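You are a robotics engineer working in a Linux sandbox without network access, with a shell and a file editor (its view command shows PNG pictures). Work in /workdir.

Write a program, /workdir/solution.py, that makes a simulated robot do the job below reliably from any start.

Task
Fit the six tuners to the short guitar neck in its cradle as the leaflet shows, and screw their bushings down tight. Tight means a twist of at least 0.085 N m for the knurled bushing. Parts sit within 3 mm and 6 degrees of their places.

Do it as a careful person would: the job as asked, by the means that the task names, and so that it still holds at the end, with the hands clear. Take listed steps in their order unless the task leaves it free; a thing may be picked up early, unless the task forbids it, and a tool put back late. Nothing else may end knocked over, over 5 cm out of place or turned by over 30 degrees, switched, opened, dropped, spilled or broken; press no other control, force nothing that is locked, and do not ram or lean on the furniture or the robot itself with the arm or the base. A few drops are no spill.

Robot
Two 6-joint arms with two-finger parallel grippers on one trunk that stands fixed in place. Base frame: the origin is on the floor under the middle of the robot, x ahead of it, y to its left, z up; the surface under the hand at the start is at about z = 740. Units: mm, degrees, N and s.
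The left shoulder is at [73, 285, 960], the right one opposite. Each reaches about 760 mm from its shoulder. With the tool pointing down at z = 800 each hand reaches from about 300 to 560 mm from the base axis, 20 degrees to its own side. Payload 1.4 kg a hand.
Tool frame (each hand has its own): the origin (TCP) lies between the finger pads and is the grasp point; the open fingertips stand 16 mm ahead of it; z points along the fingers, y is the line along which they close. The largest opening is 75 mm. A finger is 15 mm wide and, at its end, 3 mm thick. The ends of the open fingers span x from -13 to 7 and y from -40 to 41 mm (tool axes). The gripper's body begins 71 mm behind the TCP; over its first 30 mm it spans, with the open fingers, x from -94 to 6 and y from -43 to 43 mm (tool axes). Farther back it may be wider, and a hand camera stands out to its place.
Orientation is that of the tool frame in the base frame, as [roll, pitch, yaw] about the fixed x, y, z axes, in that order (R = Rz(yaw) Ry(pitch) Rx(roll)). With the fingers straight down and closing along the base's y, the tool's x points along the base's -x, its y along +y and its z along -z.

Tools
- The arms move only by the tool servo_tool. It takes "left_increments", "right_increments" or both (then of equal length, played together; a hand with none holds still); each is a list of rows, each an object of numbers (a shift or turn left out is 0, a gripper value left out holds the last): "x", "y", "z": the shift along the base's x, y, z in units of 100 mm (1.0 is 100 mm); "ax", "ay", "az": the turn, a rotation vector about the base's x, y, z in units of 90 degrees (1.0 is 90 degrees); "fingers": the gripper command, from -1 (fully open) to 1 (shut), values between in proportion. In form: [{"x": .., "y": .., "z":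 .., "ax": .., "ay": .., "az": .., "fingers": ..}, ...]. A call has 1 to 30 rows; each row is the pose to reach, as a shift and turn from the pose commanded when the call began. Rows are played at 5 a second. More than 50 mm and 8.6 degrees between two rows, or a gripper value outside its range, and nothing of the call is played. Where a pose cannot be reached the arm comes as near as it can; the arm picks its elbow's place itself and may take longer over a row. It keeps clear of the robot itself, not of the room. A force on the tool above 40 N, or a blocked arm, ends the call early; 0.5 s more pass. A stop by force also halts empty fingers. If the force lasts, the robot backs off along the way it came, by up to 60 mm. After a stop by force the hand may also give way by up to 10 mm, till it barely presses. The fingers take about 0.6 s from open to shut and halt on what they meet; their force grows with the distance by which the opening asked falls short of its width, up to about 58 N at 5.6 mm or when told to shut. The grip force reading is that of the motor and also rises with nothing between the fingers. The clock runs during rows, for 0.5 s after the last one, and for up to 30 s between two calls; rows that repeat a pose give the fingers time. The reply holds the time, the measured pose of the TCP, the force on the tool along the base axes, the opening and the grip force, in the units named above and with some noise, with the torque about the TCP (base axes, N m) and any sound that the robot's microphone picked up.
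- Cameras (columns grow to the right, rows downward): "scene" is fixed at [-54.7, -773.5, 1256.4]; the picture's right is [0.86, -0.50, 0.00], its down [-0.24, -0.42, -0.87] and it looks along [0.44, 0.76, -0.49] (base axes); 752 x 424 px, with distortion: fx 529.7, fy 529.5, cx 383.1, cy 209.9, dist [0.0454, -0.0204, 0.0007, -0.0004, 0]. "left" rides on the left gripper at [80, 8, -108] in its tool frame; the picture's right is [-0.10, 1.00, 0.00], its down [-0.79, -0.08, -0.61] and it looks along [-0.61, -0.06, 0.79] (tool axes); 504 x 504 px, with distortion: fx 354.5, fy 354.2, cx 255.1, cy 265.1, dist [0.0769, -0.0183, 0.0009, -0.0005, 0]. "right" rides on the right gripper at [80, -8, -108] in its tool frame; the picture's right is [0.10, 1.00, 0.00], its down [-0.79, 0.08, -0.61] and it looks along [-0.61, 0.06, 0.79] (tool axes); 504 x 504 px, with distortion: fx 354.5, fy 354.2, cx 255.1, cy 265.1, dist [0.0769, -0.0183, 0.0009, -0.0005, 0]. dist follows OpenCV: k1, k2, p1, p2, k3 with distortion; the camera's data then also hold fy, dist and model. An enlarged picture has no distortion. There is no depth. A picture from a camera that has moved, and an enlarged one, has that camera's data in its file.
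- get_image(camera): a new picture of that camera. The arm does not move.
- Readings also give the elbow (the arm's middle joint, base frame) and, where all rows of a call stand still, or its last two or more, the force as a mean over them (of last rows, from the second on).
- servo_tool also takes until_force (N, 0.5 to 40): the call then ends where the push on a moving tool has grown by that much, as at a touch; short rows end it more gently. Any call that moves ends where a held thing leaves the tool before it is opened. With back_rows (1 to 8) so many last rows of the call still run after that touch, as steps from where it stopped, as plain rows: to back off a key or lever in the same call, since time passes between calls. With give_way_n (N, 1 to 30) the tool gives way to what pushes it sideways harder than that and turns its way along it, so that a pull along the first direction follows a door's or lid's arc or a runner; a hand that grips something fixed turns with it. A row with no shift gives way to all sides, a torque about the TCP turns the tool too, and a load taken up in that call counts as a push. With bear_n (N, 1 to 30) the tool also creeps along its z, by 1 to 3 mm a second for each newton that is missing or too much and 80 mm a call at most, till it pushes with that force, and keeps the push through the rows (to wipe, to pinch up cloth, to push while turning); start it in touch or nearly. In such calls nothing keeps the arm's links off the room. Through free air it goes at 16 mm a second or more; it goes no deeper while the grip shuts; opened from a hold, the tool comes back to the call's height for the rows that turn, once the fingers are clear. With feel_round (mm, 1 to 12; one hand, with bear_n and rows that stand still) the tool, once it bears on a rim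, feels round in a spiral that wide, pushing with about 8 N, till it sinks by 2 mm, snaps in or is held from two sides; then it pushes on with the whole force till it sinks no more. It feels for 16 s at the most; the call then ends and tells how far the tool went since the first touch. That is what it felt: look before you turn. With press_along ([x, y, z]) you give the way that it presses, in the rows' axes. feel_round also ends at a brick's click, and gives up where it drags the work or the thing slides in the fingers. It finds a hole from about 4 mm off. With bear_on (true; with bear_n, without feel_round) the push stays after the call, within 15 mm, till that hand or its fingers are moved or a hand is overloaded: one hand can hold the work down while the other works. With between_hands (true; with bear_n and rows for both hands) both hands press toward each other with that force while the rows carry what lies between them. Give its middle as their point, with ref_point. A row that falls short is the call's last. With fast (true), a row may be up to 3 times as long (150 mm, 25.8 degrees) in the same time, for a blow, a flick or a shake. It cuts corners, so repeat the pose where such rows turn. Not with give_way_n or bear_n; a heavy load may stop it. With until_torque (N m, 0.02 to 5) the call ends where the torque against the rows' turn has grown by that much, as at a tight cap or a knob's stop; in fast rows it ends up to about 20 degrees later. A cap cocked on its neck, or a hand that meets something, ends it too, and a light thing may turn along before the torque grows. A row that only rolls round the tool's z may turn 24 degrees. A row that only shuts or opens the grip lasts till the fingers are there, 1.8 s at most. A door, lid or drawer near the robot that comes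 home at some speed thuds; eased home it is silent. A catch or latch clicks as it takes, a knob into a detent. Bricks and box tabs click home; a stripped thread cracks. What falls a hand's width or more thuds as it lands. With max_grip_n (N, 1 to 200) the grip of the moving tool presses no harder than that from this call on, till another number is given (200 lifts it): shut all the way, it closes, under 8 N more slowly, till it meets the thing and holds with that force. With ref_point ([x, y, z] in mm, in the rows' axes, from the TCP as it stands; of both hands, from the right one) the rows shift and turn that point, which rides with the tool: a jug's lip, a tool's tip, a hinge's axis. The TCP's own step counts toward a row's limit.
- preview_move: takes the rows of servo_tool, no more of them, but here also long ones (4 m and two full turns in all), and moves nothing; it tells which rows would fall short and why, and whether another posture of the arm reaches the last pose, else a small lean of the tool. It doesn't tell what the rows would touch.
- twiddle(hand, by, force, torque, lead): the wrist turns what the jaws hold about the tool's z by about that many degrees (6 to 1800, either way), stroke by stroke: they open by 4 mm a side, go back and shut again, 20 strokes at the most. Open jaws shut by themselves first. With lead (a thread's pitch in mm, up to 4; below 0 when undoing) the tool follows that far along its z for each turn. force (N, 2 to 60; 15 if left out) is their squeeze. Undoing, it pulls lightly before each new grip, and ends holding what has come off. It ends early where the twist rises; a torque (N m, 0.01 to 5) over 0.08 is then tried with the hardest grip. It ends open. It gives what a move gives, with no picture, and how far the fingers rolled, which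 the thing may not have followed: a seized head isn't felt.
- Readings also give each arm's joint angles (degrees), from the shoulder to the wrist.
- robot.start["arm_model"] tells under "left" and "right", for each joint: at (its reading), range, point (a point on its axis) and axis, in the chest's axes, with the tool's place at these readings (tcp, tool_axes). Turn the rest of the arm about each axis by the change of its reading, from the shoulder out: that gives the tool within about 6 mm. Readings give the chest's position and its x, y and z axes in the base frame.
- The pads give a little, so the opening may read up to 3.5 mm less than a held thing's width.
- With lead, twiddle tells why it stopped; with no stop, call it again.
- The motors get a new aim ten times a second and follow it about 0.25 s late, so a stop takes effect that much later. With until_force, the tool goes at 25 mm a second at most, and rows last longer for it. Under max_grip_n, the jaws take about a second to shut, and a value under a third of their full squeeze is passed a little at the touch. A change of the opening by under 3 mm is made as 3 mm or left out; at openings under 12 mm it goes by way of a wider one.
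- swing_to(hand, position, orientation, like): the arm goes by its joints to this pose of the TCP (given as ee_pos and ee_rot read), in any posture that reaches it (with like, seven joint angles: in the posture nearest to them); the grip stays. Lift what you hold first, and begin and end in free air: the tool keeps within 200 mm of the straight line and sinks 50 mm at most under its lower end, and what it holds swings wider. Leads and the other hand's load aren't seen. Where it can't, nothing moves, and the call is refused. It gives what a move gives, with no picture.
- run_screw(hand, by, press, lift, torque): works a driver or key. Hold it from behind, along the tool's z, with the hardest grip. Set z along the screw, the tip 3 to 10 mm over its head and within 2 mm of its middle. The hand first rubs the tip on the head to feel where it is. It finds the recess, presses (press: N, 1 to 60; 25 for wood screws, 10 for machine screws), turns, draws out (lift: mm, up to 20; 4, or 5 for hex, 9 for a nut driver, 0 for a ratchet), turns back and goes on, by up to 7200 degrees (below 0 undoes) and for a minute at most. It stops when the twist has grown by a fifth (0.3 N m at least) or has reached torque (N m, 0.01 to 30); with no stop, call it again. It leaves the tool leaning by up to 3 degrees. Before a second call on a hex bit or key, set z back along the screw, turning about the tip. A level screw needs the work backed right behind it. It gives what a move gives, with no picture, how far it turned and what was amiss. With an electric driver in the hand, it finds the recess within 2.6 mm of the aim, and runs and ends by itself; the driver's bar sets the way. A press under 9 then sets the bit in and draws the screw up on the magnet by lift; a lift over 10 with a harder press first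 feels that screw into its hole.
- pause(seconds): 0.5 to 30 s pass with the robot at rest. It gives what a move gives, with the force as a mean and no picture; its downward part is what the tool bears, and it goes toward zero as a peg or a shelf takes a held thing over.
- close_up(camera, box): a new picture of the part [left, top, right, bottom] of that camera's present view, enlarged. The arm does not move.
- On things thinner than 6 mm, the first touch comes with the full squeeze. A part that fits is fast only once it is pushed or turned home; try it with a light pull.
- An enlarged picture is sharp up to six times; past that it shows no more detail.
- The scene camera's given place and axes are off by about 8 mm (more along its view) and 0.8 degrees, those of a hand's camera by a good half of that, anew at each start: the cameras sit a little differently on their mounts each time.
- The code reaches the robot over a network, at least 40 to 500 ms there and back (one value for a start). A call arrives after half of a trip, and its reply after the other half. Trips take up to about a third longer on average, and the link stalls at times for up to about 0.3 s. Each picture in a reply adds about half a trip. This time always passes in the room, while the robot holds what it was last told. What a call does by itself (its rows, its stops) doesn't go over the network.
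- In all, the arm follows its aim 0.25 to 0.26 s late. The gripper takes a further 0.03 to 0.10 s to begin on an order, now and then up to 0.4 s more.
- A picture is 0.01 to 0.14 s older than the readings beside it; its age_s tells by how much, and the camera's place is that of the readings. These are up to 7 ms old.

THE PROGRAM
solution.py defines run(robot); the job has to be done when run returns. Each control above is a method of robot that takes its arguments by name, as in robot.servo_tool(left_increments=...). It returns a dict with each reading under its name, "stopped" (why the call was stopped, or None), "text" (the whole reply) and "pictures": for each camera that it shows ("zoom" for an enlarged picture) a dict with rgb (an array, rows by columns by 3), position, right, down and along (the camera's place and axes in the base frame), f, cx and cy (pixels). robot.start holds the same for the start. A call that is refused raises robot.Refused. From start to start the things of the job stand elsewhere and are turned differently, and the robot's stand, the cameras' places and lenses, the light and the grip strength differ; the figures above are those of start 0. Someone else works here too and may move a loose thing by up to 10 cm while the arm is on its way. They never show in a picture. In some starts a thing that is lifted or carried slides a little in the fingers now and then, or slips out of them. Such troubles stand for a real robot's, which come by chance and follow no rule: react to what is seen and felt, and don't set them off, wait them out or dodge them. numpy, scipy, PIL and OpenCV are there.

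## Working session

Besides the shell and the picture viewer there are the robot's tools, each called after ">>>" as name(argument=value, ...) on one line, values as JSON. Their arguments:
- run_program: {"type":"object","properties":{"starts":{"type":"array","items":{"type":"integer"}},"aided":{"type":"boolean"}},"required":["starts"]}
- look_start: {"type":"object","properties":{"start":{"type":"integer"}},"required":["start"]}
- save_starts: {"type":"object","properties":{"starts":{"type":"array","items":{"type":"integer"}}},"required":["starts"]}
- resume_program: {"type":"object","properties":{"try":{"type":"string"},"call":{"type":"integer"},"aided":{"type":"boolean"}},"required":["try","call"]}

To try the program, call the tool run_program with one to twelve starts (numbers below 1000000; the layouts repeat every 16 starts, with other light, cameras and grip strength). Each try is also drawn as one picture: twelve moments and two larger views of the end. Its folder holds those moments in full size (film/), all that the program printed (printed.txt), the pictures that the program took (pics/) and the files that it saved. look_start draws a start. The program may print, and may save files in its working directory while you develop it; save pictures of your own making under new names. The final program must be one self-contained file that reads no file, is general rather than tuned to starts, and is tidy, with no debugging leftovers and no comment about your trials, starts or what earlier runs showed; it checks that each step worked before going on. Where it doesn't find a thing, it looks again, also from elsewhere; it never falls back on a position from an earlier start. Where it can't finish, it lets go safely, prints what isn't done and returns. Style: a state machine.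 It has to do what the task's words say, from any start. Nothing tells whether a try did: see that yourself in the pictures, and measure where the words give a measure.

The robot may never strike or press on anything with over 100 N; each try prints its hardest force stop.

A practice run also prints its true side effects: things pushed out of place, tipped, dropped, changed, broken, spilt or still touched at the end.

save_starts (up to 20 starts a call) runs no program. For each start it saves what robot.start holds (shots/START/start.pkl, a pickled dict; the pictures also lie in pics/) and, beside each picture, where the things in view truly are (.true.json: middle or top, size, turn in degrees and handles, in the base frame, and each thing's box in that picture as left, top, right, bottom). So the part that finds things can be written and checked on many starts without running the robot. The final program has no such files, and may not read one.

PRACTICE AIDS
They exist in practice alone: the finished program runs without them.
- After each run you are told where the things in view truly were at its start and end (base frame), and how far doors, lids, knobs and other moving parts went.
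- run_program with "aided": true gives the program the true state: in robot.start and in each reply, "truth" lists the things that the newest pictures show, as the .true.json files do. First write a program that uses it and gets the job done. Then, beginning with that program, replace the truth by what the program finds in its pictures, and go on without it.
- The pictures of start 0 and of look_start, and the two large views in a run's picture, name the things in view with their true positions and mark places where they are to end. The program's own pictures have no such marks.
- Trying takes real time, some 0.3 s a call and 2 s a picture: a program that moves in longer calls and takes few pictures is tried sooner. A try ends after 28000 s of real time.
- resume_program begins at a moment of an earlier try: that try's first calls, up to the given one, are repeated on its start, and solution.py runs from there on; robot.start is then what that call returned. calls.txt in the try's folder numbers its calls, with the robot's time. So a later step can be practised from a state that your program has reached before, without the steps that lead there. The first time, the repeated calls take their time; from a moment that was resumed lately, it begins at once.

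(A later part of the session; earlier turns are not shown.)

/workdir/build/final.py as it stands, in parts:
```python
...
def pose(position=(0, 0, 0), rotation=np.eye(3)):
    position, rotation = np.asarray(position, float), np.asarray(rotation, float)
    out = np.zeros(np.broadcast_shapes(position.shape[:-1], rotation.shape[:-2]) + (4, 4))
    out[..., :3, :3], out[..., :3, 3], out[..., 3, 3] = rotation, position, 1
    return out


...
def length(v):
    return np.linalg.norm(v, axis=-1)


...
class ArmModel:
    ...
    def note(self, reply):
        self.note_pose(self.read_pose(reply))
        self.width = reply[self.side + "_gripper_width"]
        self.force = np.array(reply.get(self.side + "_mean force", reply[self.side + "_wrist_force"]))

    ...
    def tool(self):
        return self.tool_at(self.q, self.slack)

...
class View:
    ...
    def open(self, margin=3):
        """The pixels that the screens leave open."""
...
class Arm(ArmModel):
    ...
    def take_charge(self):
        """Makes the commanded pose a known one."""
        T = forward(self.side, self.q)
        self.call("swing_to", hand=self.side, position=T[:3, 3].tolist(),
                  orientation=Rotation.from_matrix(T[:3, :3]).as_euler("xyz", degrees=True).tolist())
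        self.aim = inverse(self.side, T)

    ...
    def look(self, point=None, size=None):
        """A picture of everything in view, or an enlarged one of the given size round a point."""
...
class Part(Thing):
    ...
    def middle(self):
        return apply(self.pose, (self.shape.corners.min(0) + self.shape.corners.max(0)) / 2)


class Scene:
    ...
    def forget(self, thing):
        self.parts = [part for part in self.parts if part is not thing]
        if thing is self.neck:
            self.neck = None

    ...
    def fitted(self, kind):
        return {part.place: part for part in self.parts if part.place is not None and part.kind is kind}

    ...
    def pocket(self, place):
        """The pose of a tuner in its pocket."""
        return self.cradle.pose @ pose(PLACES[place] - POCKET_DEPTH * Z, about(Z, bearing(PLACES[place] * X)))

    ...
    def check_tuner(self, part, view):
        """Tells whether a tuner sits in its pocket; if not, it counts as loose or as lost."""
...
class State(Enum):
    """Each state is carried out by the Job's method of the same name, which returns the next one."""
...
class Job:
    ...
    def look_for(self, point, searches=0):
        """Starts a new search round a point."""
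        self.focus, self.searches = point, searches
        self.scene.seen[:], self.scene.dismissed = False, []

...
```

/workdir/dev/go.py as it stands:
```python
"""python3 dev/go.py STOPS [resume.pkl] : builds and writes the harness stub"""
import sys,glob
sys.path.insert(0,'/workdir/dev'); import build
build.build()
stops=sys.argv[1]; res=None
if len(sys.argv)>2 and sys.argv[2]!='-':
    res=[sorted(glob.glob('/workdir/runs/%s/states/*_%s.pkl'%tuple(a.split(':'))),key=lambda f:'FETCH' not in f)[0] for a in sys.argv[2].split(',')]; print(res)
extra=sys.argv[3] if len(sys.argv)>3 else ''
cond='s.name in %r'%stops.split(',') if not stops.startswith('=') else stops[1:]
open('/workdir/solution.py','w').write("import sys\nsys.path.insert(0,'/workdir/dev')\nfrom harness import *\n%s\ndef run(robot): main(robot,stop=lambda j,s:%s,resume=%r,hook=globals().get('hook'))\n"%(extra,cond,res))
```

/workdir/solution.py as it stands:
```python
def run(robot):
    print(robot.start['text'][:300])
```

```bash
cd /workdir; cat > tmp/hook209.txt <<'EOF'
def hook(job,state):
    for a in job.arms:
        a.note(job.robot.start); a.aim=a.q.copy(); a.goal=a.tool()
    job.out={job.right}
    sc=job.scene
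    T=[p for p in sc.parts if p.kind is TUNERS]
    near=lambda xy:min(T,key=lambda p:length(p.middle[:2]-xy))
    a,b=near([337,-210]),near([398,-228])
    a.place=2; a.pose=sc.pocket(2); b.place=5; b.pose=sc.pocket(5)
    job.right.take_charge()
    if not sc.check_tuner(b,job.right.look(b.middle,130)):
        b.mishaps+=1; job.look_for(b.position)
    return State.DECIDE
EOF
python3 dev/go.py '=s.name in ("FINISH","LAY_NECK") or j.troubles>2 or j.robot.last["clock"]>900' 061_start209:102 "$(cat tmp/hook209.txt)"
```

```text
['/workdir/runs/061_start209/states/FETCH_102.pkl']
```

>>> resume_program(try="060_start209", call=153, aided=true)

```text
start 209: the program ran to its end; ended at 622 s after 179 calls; force stops 0; side effects: none; picture: runs/063_start209/film.png
truly, at the start (base frame, mm): short guitar neck middle [478.0, 216.0, 753.0], turned -91.0 degrees; sealed tuner middle [272.0, -192.0, 769.0], turned 171.0 degrees; sealed tuner middle [189.0, 12.0, 760.0], turned 29.0 degrees; sealed tuner middle [337.0, -210.0, 769.0], turned 180.0 degrees; sealed tuner middle [398.0, -228.0, 769.0], turned 106.0 degrees; sealed tuner middle [287.0, -312.0, 760.0], turned 85.0 degrees; sealed tuner middle [499.0, -135.0, 760.0], turned 16.0 degrees; knurled bushing middle [204.0, -252.0, 746.0], turned -144.0 degrees; knurled bushing middle [465.0, -302.0, 746.0], turned 110.0 degrees; knurled bushing middle [340.0, -163.0, 755.0], turned -79.0 degrees; knurled bushing middle [423.0, -161.0, 755.0], turned -30.0 degrees; knurled bushing middle [393.0, -74.0, 746.0], turned 38.0 degrees; knurled bushing middle [521.0, -220.0, 746.0], turned 137.0 degrees; neck cradle middle [317.0, 220.0, 765.0], turned -90.0 degrees; tuner board middle [357.0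, -185.0, 749.0], turned -90.0 degrees; tuner leaflet middle [683.0, 40.0, 873.0], turned -104.0 degrees
truly, at the end (base frame, mm): short guitar neck middle [478.0, 216.0, 753.0], turned -91.0 degrees; sealed tuner middle [278.0, 37.0, 785.0], turned 91.0 degrees; sealed tuner middle [356.0, 37.0, 785.0], turned -90.0 degrees; sealed tuner middle [356.0, -47.0, 785.0], turned -90.0 degrees; sealed tuner middle [279.0, -51.0, 788.0], turned 89.0 degrees; sealed tuner middle [278.0, -5.0, 785.0], turned 90.0 degrees; sealed tuner middle [356.0, -5.0, 785.0], turned -90.0 degrees; knurled bushing middle [204.0, -252.0, 746.0], turned -144.0 degrees; knurled bushing middle [465.0, -302.0, 746.0], turned 110.0 degrees; knurled bushing middle [340.0, -163.0, 755.0], turned -79.0 degrees; knurled bushing middle [423.0, -161.0, 755.0], turned -31.0 degrees; knurled bushing middle [393.0, -74.0, 746.0], turned 38.0 degrees; knurled bushing middle [521.0, -220.0, 746.0], turned 137.0 degrees; tuner board middle [357.0, -185.0, 749.0], turned -90.0 degrees; neck cradle middle [317.0, 220.0, 765.0], turned -90.0 degrees; red plug middle [419.0, -550.0, 746.0], turned 90.0 degrees
Trouble in FETCH: the fingers met something on their way down
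Trouble in DRAW_NEAR: a place is out of the left arm's reach
Trouble in DRAW_NEAR: there is no way to take a tuner
[281 t=621 real=371 pics=72]
```

```bash
cd /workdir; cut -c1-200 runs/063_start209/log.txt | head -70; cd dev; python3 show.py 063_start209 0,1,2,3,4,5 both
```

```text
resume /workdir/runs/061_start209/states/FETCH_102.pkl 134.39873167924205
    local v0 C0.52 [-0.1  0.7 -0.4  0.1 -0.1  0.1]
  track TUNER True v0 C0.52 T0.51 [293.4 -48.6 763.3] t2.3 b178 moved [ 0.3 -2.  -0.9 -0.7 -2.2 -1.7]
  check_tuner False [ 0.3 -2.  -0.9 -0.7 -2.2 -1.7] | tune[274, -51, 784] y98 t25
== FETCH [104 t=328 real=2 pics=1]
  examine [ 256. -144.  756.] v2 B0.17 T0.17 -> nothing
  examine [ 294. -144.  756.] v3 B0.17 T0.17 -> nothing
  stock v1 right parts 12 dropped []
  sight True v4 T0.77 [301.4 -45.  742.3] t15.3 b-180 moved [  7.1   3.5 -20. ] | tune[274, -51, 784] y98 t25
== FETCH [109 t=330 real=18 pics=5]
  stock v5 right parts 12 dropped []
  sight True v6 T0.84 [ 303.6 -312.4  738.4] t0.3 b175 moved [-0.2  0.   0.9] | tune[287, -312, 760] y85 t0
  take cost 0.0 right w 17 [ 301.8 -312.2  759.6] t179.7 b175 q [ -3.  26. 130.  26.  -0.   1.]
  track TUNER True v7 T0.86 [ 303.3 -313.   738.4] t0.5 b175 moved [-0.3 -0.6 -0.   0.   0.2  0. ]
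  track TUNER True v8 T0.86 [ 303.3 -313.7  738.3] t0.6 b175 moved [-0.  -0.7 -0.1  0.   0.1 -0.2]
  took w17.0 [120 t=353 real=37 pics=9]
== CARRY [120 t=353 real=37 pics=9]
  hold v9 T0.74 w17.0 offset [-2.   0.1 21.1] change [ 0.1  0.3  0.3 -0.2  0.   0. ] at [ 303.9 -313.5  803.5] t0.8 b175 | tune[288, -312, 825] y85 t0
  destination [293.1  -5.3 768.6] t0.0 b180 q [47. 40. 95. 46. -1. 46.]
== SEAT_TUNER [122 t=356 real=43 pics=10]
  hold v10 T0.88 w17.0 offset [-2.  -0.1 21.1] change [ 0.  -0.1  0.   0.2  0.1  0. ] at [291.1  -6.1 802.4] t0.5 b180 | tune[275, -5, 825] y90 t1
    local v10 T0.88 C0.58 [ 1.2 -0.1 -0.2  0.  -0.1 -0.1]
  hold v11 T0.88 w17.0 offset [-2.1 -0.  21.1] change [-0.  -0.1  0.   0.2  0.  -0.1] at [295.8  -5.7 783.8] t0.5 b180 | tune[279, -5, 805] y90 t2
    local v11 T0.88 C0.63 [ 1.2  0.   0.2 -0.  -0.1 -0. ]
  hold v12 T0.89 w17.0 offset [-2.2  0.  20.9] change [-0.2 -0.1 -0.2  0.1 -0.6 -0.1] at [295.2  -5.1 776.2] t0.9 b180 | tune[279, -5, 798] y90 t1
    local v12 T0.89 C0.62 [0.3 0.8 0.2 0.  0.  0.1]
  sink 4.5 True lag [-0.4  0.   0.6] F [-1.15 -1.12  1.5 ] before 1.2
    local v13 C0.60 [ 0.5  0.2  0.1  0.   0.1 -0.1]
  track TUNER True v13 C0.60 T0.88 [292.9  -4.9 764.1] t0.2 b180 moved [-0.7  0.2 -0.6 -0.   0.1 -0.1]
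  check_tuner True [-0.7  0.2 -0.6 -0.   0.1 -0.1] | tune[278, -5, 785] y90 t0
== FETCH [134 t=370 real=63 pics=14]
  examine [162. -32. 747.] v15 B0.50 T0.37 -> nothing
  stock v14 right parts 12 dropped []
  sight True v16 T0.87 [ 275.6 -177.3  747. ] t1.0 b-99 moved [-0.3 -0.8  2. ] | tune[272, -192, 769] y171 t0
  take cost 0.0 right w 17 [ 275.1 -178.9  768.2] t179.0 b-99 q [ 37.  23. 132.  27.   0. -44.]
  track TUNER True v17 T0.87 [ 275. -177.  747.] t0.9 b-99 moved [-0.6  0.4  0.   0.   0.2  0.4]
  track TUNER True v18 T0.87 [ 275.1 -176.8  747. ] t0.9 b-99 moved [ 0.1  0.2 -0.  -0.   0.1  0.1]
  took w17.0 [147 t=389 real=86 pics=19]
== CARRY [147 t=389 real=86 pics=19]
  hold v19 T0.71 w17.0 offset [-2.3  0.  20.8] change [ 0.5  0.5 -0.1  0.1 -0.   0. ] at [ 275.  -176.3  813.7] t0.9 b-99 | tune[272, -191, 835] y171 t0
  destination [293.1  36.7 768.6] t0.0 b180 q [51. 46. 83. 51. -1. 50.]
== SEAT_TUNER [149 t=393 real=92 pics=20]
  hold v20 T0.88 w17.0 offset [-2.2 -0.  20.8] change [ 0.1 -0.   0.  -0.   0.2 -0.2] at [293.1  37.7 800.2] t0.6 b-180 | tune[278, 38, 822] y90 t1
    local v20 T0.88 C0.63 [ 0.7  0.3 -0.5  0.   0.1 -0.1]
  hold v21 T0.89 w17.0 offset [-2.7  0.  20.5] change [-0.4 -0.  -0.2 -0.1 -0.9 -0.1] at [296.4  37.3 783.1] t1.4 b180 | tune[279, 38, 804] y90 t1
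    local v21 T0.89 C0.72 [ 1.5 -0.4 -0.3  0.   0.1 -0.2]
  hold v22 T0.91 w17.0 offset [-2.7  0.1 20.5] change [-0.4  0.  -0.3 -0.1 -1.  -0.1] at [296.9  35.6 776.3] t0.3 b180 | tune[281, 37, 798] y90 t0
    local v22 T0.91 C0.76 [ 1.  -0.5 -0.3  0.   0.2 -0.2]
  sink 4.5 False lag [-0.2 -0.8  4.5] F [1.41 0.77 7.88] before 1.4
  hold v23 T0.89 w17.0 offset [-2.7  0.1 20.5] change [-0.4  0.1 -0.3 -0.2 -1.  -0.2] at [293.9  35.2 770.1] t0.5 b180 | tune[279, 36, 793] y90 t1
    local v23 T0.89 C0.55 [ 0.5  0.  -0.8  0.   0.1 -0.1]
  hold v24 T0.88 w17.0 offset [-2.5  0.1 21. ] change [ 0.   0.   0.  -0.1  0.2 -0.2] at [293.7  35.9 782.6] t1.4 b180 | tune[279, 36, 805] y90 t1
    local v24 T0.88 C0.68 [-0.2  0.5 -0.1  0.   0.1  0. ]
  hold v25 T0.88 w17.0 offset [-2.6  0.1 20.9] change [-0.1  0.  -0.1 -0.  -0.2 -0.1] at [292.4  36.7 774.5] t0.5 b180 | tune[277, 37, 796] y90 t1
    local v25 T0.88 C0.63 [0.2 0.9 0.  0.1 0.  0. ]
  sink 4.5 True lag [ 0.6 -0.1  2.6] F [-0.16 -0.41  1.47] before -0.4
    local v26 C0.63 [ 0.2  0.3  0.   0.1  0.2 -0. ]
  track TUNER True v26 C0.63 T0.91 [293.4  37.  764.5] t0.2 b-179 moved [ 0.1  0.  -0.3  0.1  0.   0.6]
  check_tuner True [ 0.1  0.  -0.3  0.1  0.   0.6] | tune[278, 37, 785] y91 t0
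== FETCH [168 t=414 real=118 pics=27]
  examine [ 453. -143.  756.] v28 B0.16 T0.28 -> nothing
  stock v27 right parts 12 dropped []
  sight True v29 T0.83 [ 503.1 -148.   739.3] t0.3 b106 moved [-1.3  0.4  1.2] | tune[499, -135, 760] y16 t0
  examine [ 385. -152.  756.] v31 B0.20 T0.18 -> nothing
  examine [ 486. -139.  747.] v32 B0.63 T0.44 -> nothing
  stock v30 right parts 12 dropped []
  sight True v33 T0.87 [ 504.4 -149.1  738.9] t0.2 b106 moved [ 0.1 -0.2  1.1] | tune[499, -135, 760] y16 t0
  take cost 2.0 right w 17 [ 503.7 -147.2  761.6] t179.8 b-74 q [ 24.  58.  69.  54.  -1. -83.]
  track TUNER True v34 T0.82 [ 504.9 -149.   738.9] t0.3 b106 moved [ 0.5  0.1  0.1 -0.1 -0.1  0.1]
  track TUNER True v35 T0.79 [ 504.6 -149.5  738.6] t0.4 b106 moved [-0.3 -0.6 -0.3 -0.2 -0.  -0. ]
0 [('CRADLE', np.float64(0.52), array([317. ,  -4.7, 770.2]), 0), ('CRADLE', np.float64(0.52), array([317. ,  -4.7, 770.2]), 0), ('TUNER', np.float64(0.51), array([293.4, -48.6, 763.3]), 2)]
1 [('TUNER', np.float64(0.78), array([294.4, -48.6, 762.3]), 2), ('BUSHING', np.float64(0.91), array([ 423. , -160.2,  747.4]), 1), ('BUSHING', np.float64(0.9), array([ 339.8, -161.9,  747.9]), 1), ('BOARD', np.float64(0.75), array([ 357.7, -183.9,  748.9]), 0), ('NECK', np.float64(0.9), array([475.4,  -1. , 752.8]), 0)]
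2 [('TUNER', np.float64(0.16), array([ 276.9, -176.7,  761.8]), 92), ('TUNER', np.float64(0.16), array([ 286.4, -167.4,  763.2]), 91), ('TUNER', np.float64(0.17), array([ 273.1, -177.4,  762.9]), 91), ('TUNER', np.float64(0.16), array([ 264.2, -168.8,  787.1]), 134), ('TUNER', np.float64(0.14), array([ 264.2, -166.6,  783.7]), 135), ('TUNER', np.float64(0.14), array([ 237. , -120.3,  753.4]), 89)]
3 [('TUNER', np.float64(0.17), array([ 266.7, -176.3,  754.1]), 90), ('TUNER', np.float64(0.17), array([ 277.9, -182.6,  753.7]), 90), ('TUNER', np.float64(0.11), array([ 266. , -170.1,  758.1]), 89), ('TUNER', np.float64(0.13), array([ 286.4, -122.8,  782.6]), 132), ('TUNER', np.float64(0.12), array([ 268.9, -127.6,  756.2]), 91), ('TUNER', np.float64(0.12), array([ 275.1, -157.8,  778.6]), 133)]
4 [('TUNER', np.float64(0.7), array([302.4, -46.7, 742.9]), 14), ('TUNER', np.float64(0.77), array([301.4, -45. , 742.3]), 15), ('TUNER', np.float64(0.73), array([301. , -47.6, 751.5]), 23), ('TUNER', np.float64(0.7), array([302.4, -46.7, 742.9]), 14), ('TUNER', np.float64(0.77), array([301.4, -45. , 742.3]), 15), ('TUNER', np.float64(0.73), array([301. , -47.6, 751.5]), 23)]
5 [('BUSHING', np.float64(0.9), array([ 424.4, -160.3,  747.8]), 1), ('BUSHING', np.float64(0.94), array([ 464.9, -301.4,  739.6]), 1), ('TUNER', np.float64(0.78), array([ 303.8, -312.4,  737.5]), 0), ('TUNER', np.float64(0.67), array([ 503.9, -148.9,  739.1]), 2), ('BOARD', np.float64(0.78), array([ 358.5, -185. ,  748.9]), 0)]
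```

View /workdir/tmp/a.png

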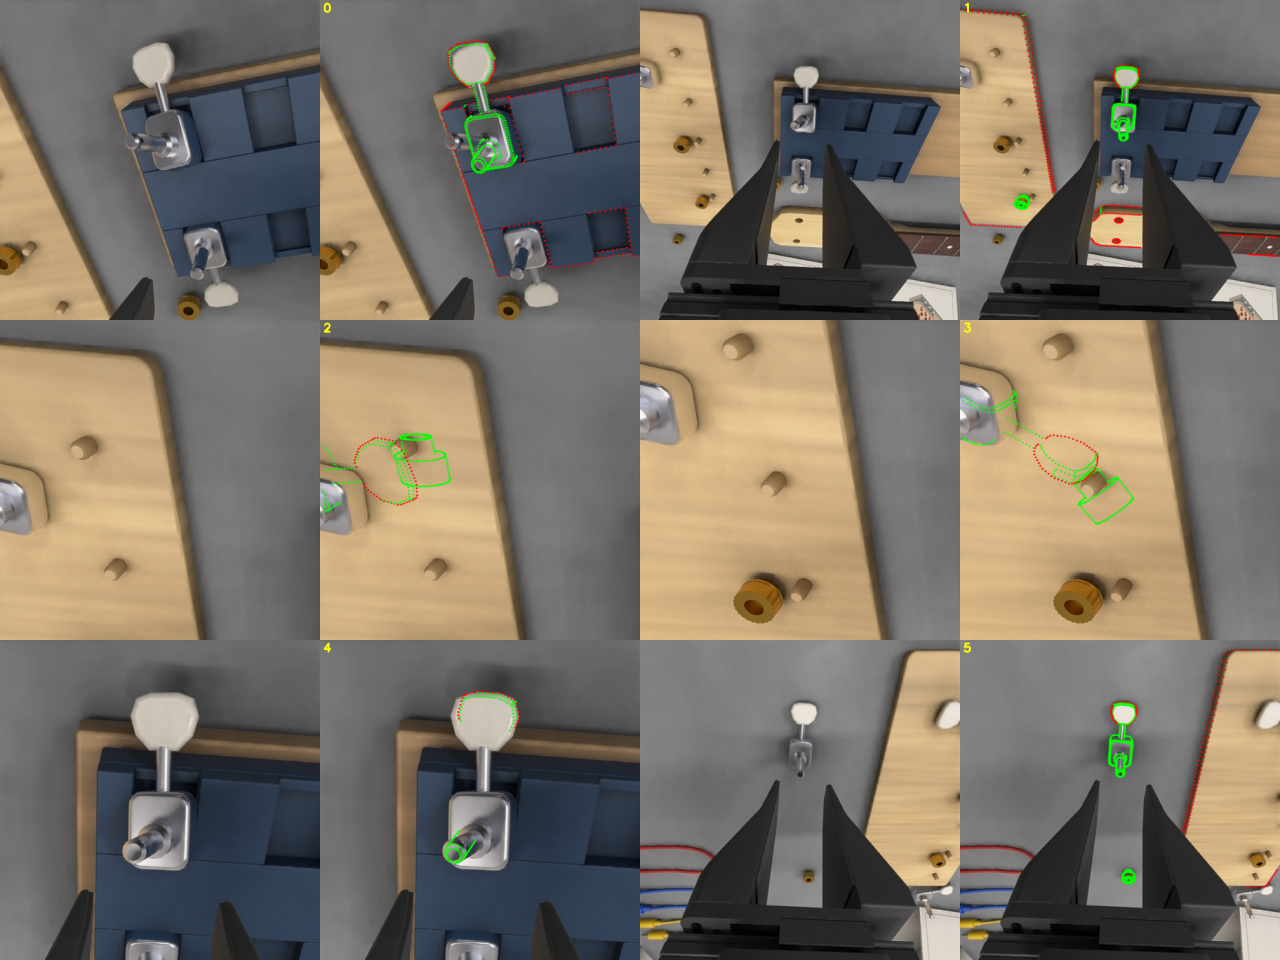

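```bash
cd /workdir; python3 - <<'EOF'
for s,(a,b) in ((213,(470,580)),):
    L=[l.split() for l in open(f'runs/060_start{s}/calls.txt')]
    print(s,' '.join('%s%s:%.0f'%(l[0],{'servo_tool':'s','close_up':'C'}.get(l[3],l[3]),float(l[1])) for l in L[a:b]))
EOF
cat > tmp/hook213.txt <<'EOF'
def hook(job,state):
    for a in job.arms:
        a.note(job.robot.start); a.aim=a.q.copy(); a.goal=a.tool()
    job.out={job.left}
    sc=job.scene
    print(sorted(sc.fitted(BUSHINGS)))
    B=[p for p in sc.parts if p.kind is BUSHINGS]
    for p,k in zip(B,(1,2,3,4,5)):
        p.place=k; p.pose=sc.neck.pose@pose(PLACES[k]+2*Z)
    sc.forget(B[5])
    job.left.take_charge()
    job.look_for(np.array([294,-27,740.]))
    return State.DECIDE
EOF
python3 dev/go.py '=s.name in ("FINISH","SCREW") or j.troubles>2 or j.robot.last["clock"]>1200' 061_start213:578 "$(cat tmp/hook213.txt)"
```

```text
213 471s:738 472C:738 473s:739 474s:741 475C:741 476s:742 477s:743 478s:744 479s:746 480C:746 481s:749 482C:749 483s:751 484C:751 485s:753 486C:753 487s:754 488s:756 489s:757 490s:759 491s:760 492s:761 493C:761 494s:774 495C:774 496C:776 497s:777 498s:779 499C:780 500C:780 501s:782 502C:782 503s:784 504s:785 505C:786 506s:787 507s:788 508s:790 509C:790 510s:793 511s:796 512C:796 513s:798 514s:800 515s:801 516s:802 517s:803 518C:803 519s:806 520s:809 521C:809 522C:810 523s:812 524C:812 525s:813 526s:815 527C:815 528s:816 529s:818 530s:819 531C:819 532s:821 533s:826 534C:826 535s:827 536C:828 537s:829 538C:829 539s:830 540s:832 541C:832 542s:834 543C:834 544s:836 545C:836 546s:837 547s:838 548s:840 549s:841 550s:842 551s:844 552C:844 553s:854 554C:854 555C:855 556s:857 557C:857 558s:859 559s:860 560C:860 561s:862 562s:863 563s:864 564s:866 565C:866 566s:871 567C:871 568s:872 569s:874 570s:875 571s:876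 572s:878 573C:878 574s:883 575s:886 576s:891 577C:891 578s:894 579s:897 580s:900
['/workdir/runs/061_start213/states/FETCH_578.pkl']
```

>>> resume_program(try="060_start213", call=601, aided=true)

```text
start 213: the program ran to its end; ended at 1204 s after 112 calls; force stops 0; side effects: none; picture: runs/064_start213/film.png
truly, at the start (base frame, mm): short guitar neck middle [569.0, 258.0, 753.0], turned -84.0 degrees; sealed tuner middle [393.0, -269.0, 760.0], turned -50.0 degrees; sealed tuner middle [300.0, 1.0, 760.0], turned 115.0 degrees; sealed tuner middle [437.0, -160.0, 769.0], turned -180.0 degrees; sealed tuner middle [477.0, -160.0, 769.0], turned -180.0 degrees; sealed tuner middle [376.0, -171.0, 769.0], turned -81.0 degrees; sealed tuner middle [602.0, -109.0, 762.0], turned -141.0 degrees; knurled bushing middle [315.0, 229.0, 746.0], turned 96.0 degrees; knurled bushing middle [708.0, -85.0, 746.0], turned 16.0 degrees; knurled bushing middle [465.0, -50.0, 746.0], turned -29.0 degrees; knurled bushing middle [428.0, -106.0, 755.0], turned -134.0 degrees; knurled bushing middle [504.0, -96.0, 755.0], turned 169.0 degrees; knurled bushing middle [614.0, -162.0, 746.0], turned -65.0 degrees; tuner board middle [457.0, -135.0, 749.0], turned -90.0 degrees; neck cradle middle [417.0, 270.0, 765.0], turned -90.0 degrees; red patch lead middle [539.0, -417.0, 743.0]
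truly, at the end (base frame, mm): short guitar neck middle [416.0, 262.0, 790.0], turned -90.0 degrees; sealed tuner middle [456.0, 86.0, 785.0], turned -90.0 degrees; sealed tuner middle [378.0, 44.0, 785.0], turned 90.0 degrees; sealed tuner middle [456.0, 3.0, 785.0], turned -90.0 degrees; sealed tuner middle [378.0, 2.0, 785.0], turned 90.0 degrees; sealed tuner middle [456.0, 45.0, 785.0], turned -90.0 degrees; sealed tuner middle [378.0, 87.0, 785.0], turned 90.0 degrees; knurled bushing middle [294.0, -27.0, 747.0], turned 28.0 degrees; knurled bushing middle [393.0, 87.0, 798.0], turned -148.0 degrees; knurled bushing middle [441.0, 3.0, 798.0], turned -29.0 degrees; knurled bushing middle [393.0, 2.0, 798.0], turned -103.0 degrees; knurled bushing middle [393.0, 44.0, 798.0], turned 154.0 degrees; knurled bushing middle [441.0, 44.0, 798.0], turned -48.0 degrees; tuner board middle [457.0, -135.0, 749.0], turned -90.0 degrees; neck cradle middle [417.0, 270.0, 765.0], turned -90.0 degrees; red plug middle [519.0, -500.0, 746.0], turned 90.0 degrees
[1, 2, 3, 4, 5]
[690 t=1204 real=272 pics=45]
```

```bash
cd /workdir; cut -c1-200 runs/064_start213/log.txt | head -44; cd dev; python3 show.py 064_start213 3,4,5,6,7,8 both | cut -c1-600
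```

```text
resume /workdir/runs/061_start213/states/FETCH_578.pkl 715.2025986993706
== SEARCH [579 t=949 real=1 pics=0]
  examine [297. -27. 747.] v1 B0.91 -> bushing [299.8 -33.  746.2] t94.6 b-151 | bush[294, -27, 747] y28 t90
  examine [247.  44. 747.] v2 B0.53 T0.28 -> nothing
  examine [248. -19. 747.] v3 B0.45 T0.37 -> nothing
  stock v0 left parts 12 dropped []
== FETCH [584 t=952 real=15 pics=4]
  stock v4 left parts 12 dropped []
  track BOARD False v4 B0.87 B0.18 [ 457.9 -135.2  749. ] t0.0 b0 moved [0. 0. 0. 0. 0. 0.]
== SURVEY [586 t=964 real=23 pics=5]
  large ['[417.5  45.  789.7] t0.0 b0', '[ 458.2 -137.4  748.9] t0.0 b0', '[696.3 178.2 740. ] t0.0 b-7']
== FETCH [597 t=985 real=46 pics=9]
  stock v9 left parts 12 dropped []
  track BOARD False v9 B0.88 B-0.00 [ 458.2 -137.4  748.9] t0.0 b0 moved [0. 0. 0. 0. 0. 0.]
== SURVEY [599 t=993 real=57 pics=10]
  large ['[417.5  45.  789.7] t0.0 b0', '[ 458.2 -136.6  748.9] t0.0 b0', '[696.3 178.2 740. ] t0.0 b-7']
== FETCH [610 t=1015 real=77 pics=14]
  stock v14 left parts 12 dropped []
  track BOARD False v14 B0.87 B-0.01 [ 458.2 -136.6  748.9] t0.0 b0 moved [0. 0. 0. 0. 0. 0.]
== SURVEY [612 t=1023 real=84 pics=15]
  large ['[417.5  45.  789.7] t0.0 b0', '[ 459.1 -137.2  749. ] t0.0 b0', '[696.3 178.2 740. ] t0.0 b-7']
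== FETCH [623 t=1045 real=107 pics=19]
  stock v19 left parts 12 dropped []
  track BOARD False v19 B0.89 B-0.00 [ 459.1 -137.2  749. ] t0.0 b0 moved [0. 0. 0. 0. 0. 0.]
== SURVEY [625 t=1053 real=116 pics=20]
  large ['[417.5  45.  789.7] t0.0 b0', '[ 458.7 -136.9  748.9] t0.0 b0', '[696.3 178.2 740. ] t0.0 b-7']
== FETCH [636 t=1075 real=137 pics=24]
  stock v24 left parts 12 dropped []
  track BOARD False v24 B0.87 B-0.01 [ 458.7 -136.9  748.9] t0.0 b0 moved [0. 0. 0. 0. 0. 0.]
== SURVEY [638 t=1082 real=147 pics=25]
  large ['[417.5  45.  789.7] t0.0 b0', '[ 458.3 -137.2  748.9] t0.0 b0', '[696.3 178.2 740. ] t0.0 b-7']
== FETCH [649 t=1104 real=170 pics=29]
  stock v29 left parts 12 dropped []
  track BOARD False v29 B0.88 B-0.00 [ 458.3 -137.2  748.9] t0.0 b0 moved [0. 0. 0. 0. 0. 0.]
== SURVEY [651 t=1113 real=180 pics=30]
  large ['[417.5  45.  789.7] t0.0 b0', '[ 458.1 -137.1  748.9] t0.0 b0', '[696.3 178.2 740. ] t0.0 b-7']
== FETCH [662 t=1135 real=203 pics=34]
  stock v34 left parts 12 dropped []
  track BOARD False v34 B0.88 B-0.02 [ 458.1 -137.1  748.9] t0.0 b0 moved [0. 0. 0. 0. 0. 0.]
== SURVEY [664 t=1144 real=214 pics=35]
  large ['[417.5  45.  789.7] t0.0 b0', '[ 458.4 -137.   748.9] t0.0 b0', '[696.3 178.2 740. ] t0.0 b-7']
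== FETCH [675 t=1166 real=237 pics=39]
  stock v39 left parts 12 dropped []
  track BOARD False v39 B0.88 B-0.00 [ 458.4 -137.   748.9] t0.0 b0 moved [0. 0. 0. 0. 0. 0.]
3 [('TUNER', np.float64(0.37), array([265.5, -53.7, 749.8]), 89), ('TUNER', np.float64(0.23), array([252.6, -56. , 748.8]), 90), ('TUNER', np.float64(0.27), array([254.4, -57.5, 747.8]), 90), ('TUNER', np.float64(0.27), array([265.2, -22.4, 747.8]), 91), ('TUNER', np.float64(0.26), array([246.4, -46.4, 772.7]), 135), ('TUNER', np.float64(0.24), array([253.4, -21.8, 748.5]), 87)]
4 [('BUSHING', np.float64(0.87), array([299.3, -34.5, 743.3]), 95), ('BOARD', np.float64(0.18), array([ 452.4, -135.7,  749. ]), 0)]
5 [('BOARD', np.float64(0.68), array([ 458.2, -137.4,  748.9]), 0)]
6 [('BOARD', np.float64(0.68), array([ 458.2, -137.4,  748.9]), 0)]
7 [('BOARD', np.float64(0.68), array([ 458.2, -137.4,  748.9]), 0)]
8 [('BOARD', np.float64(0.68), array([ 458.2, -137.4,  748.9]), 0)]
```

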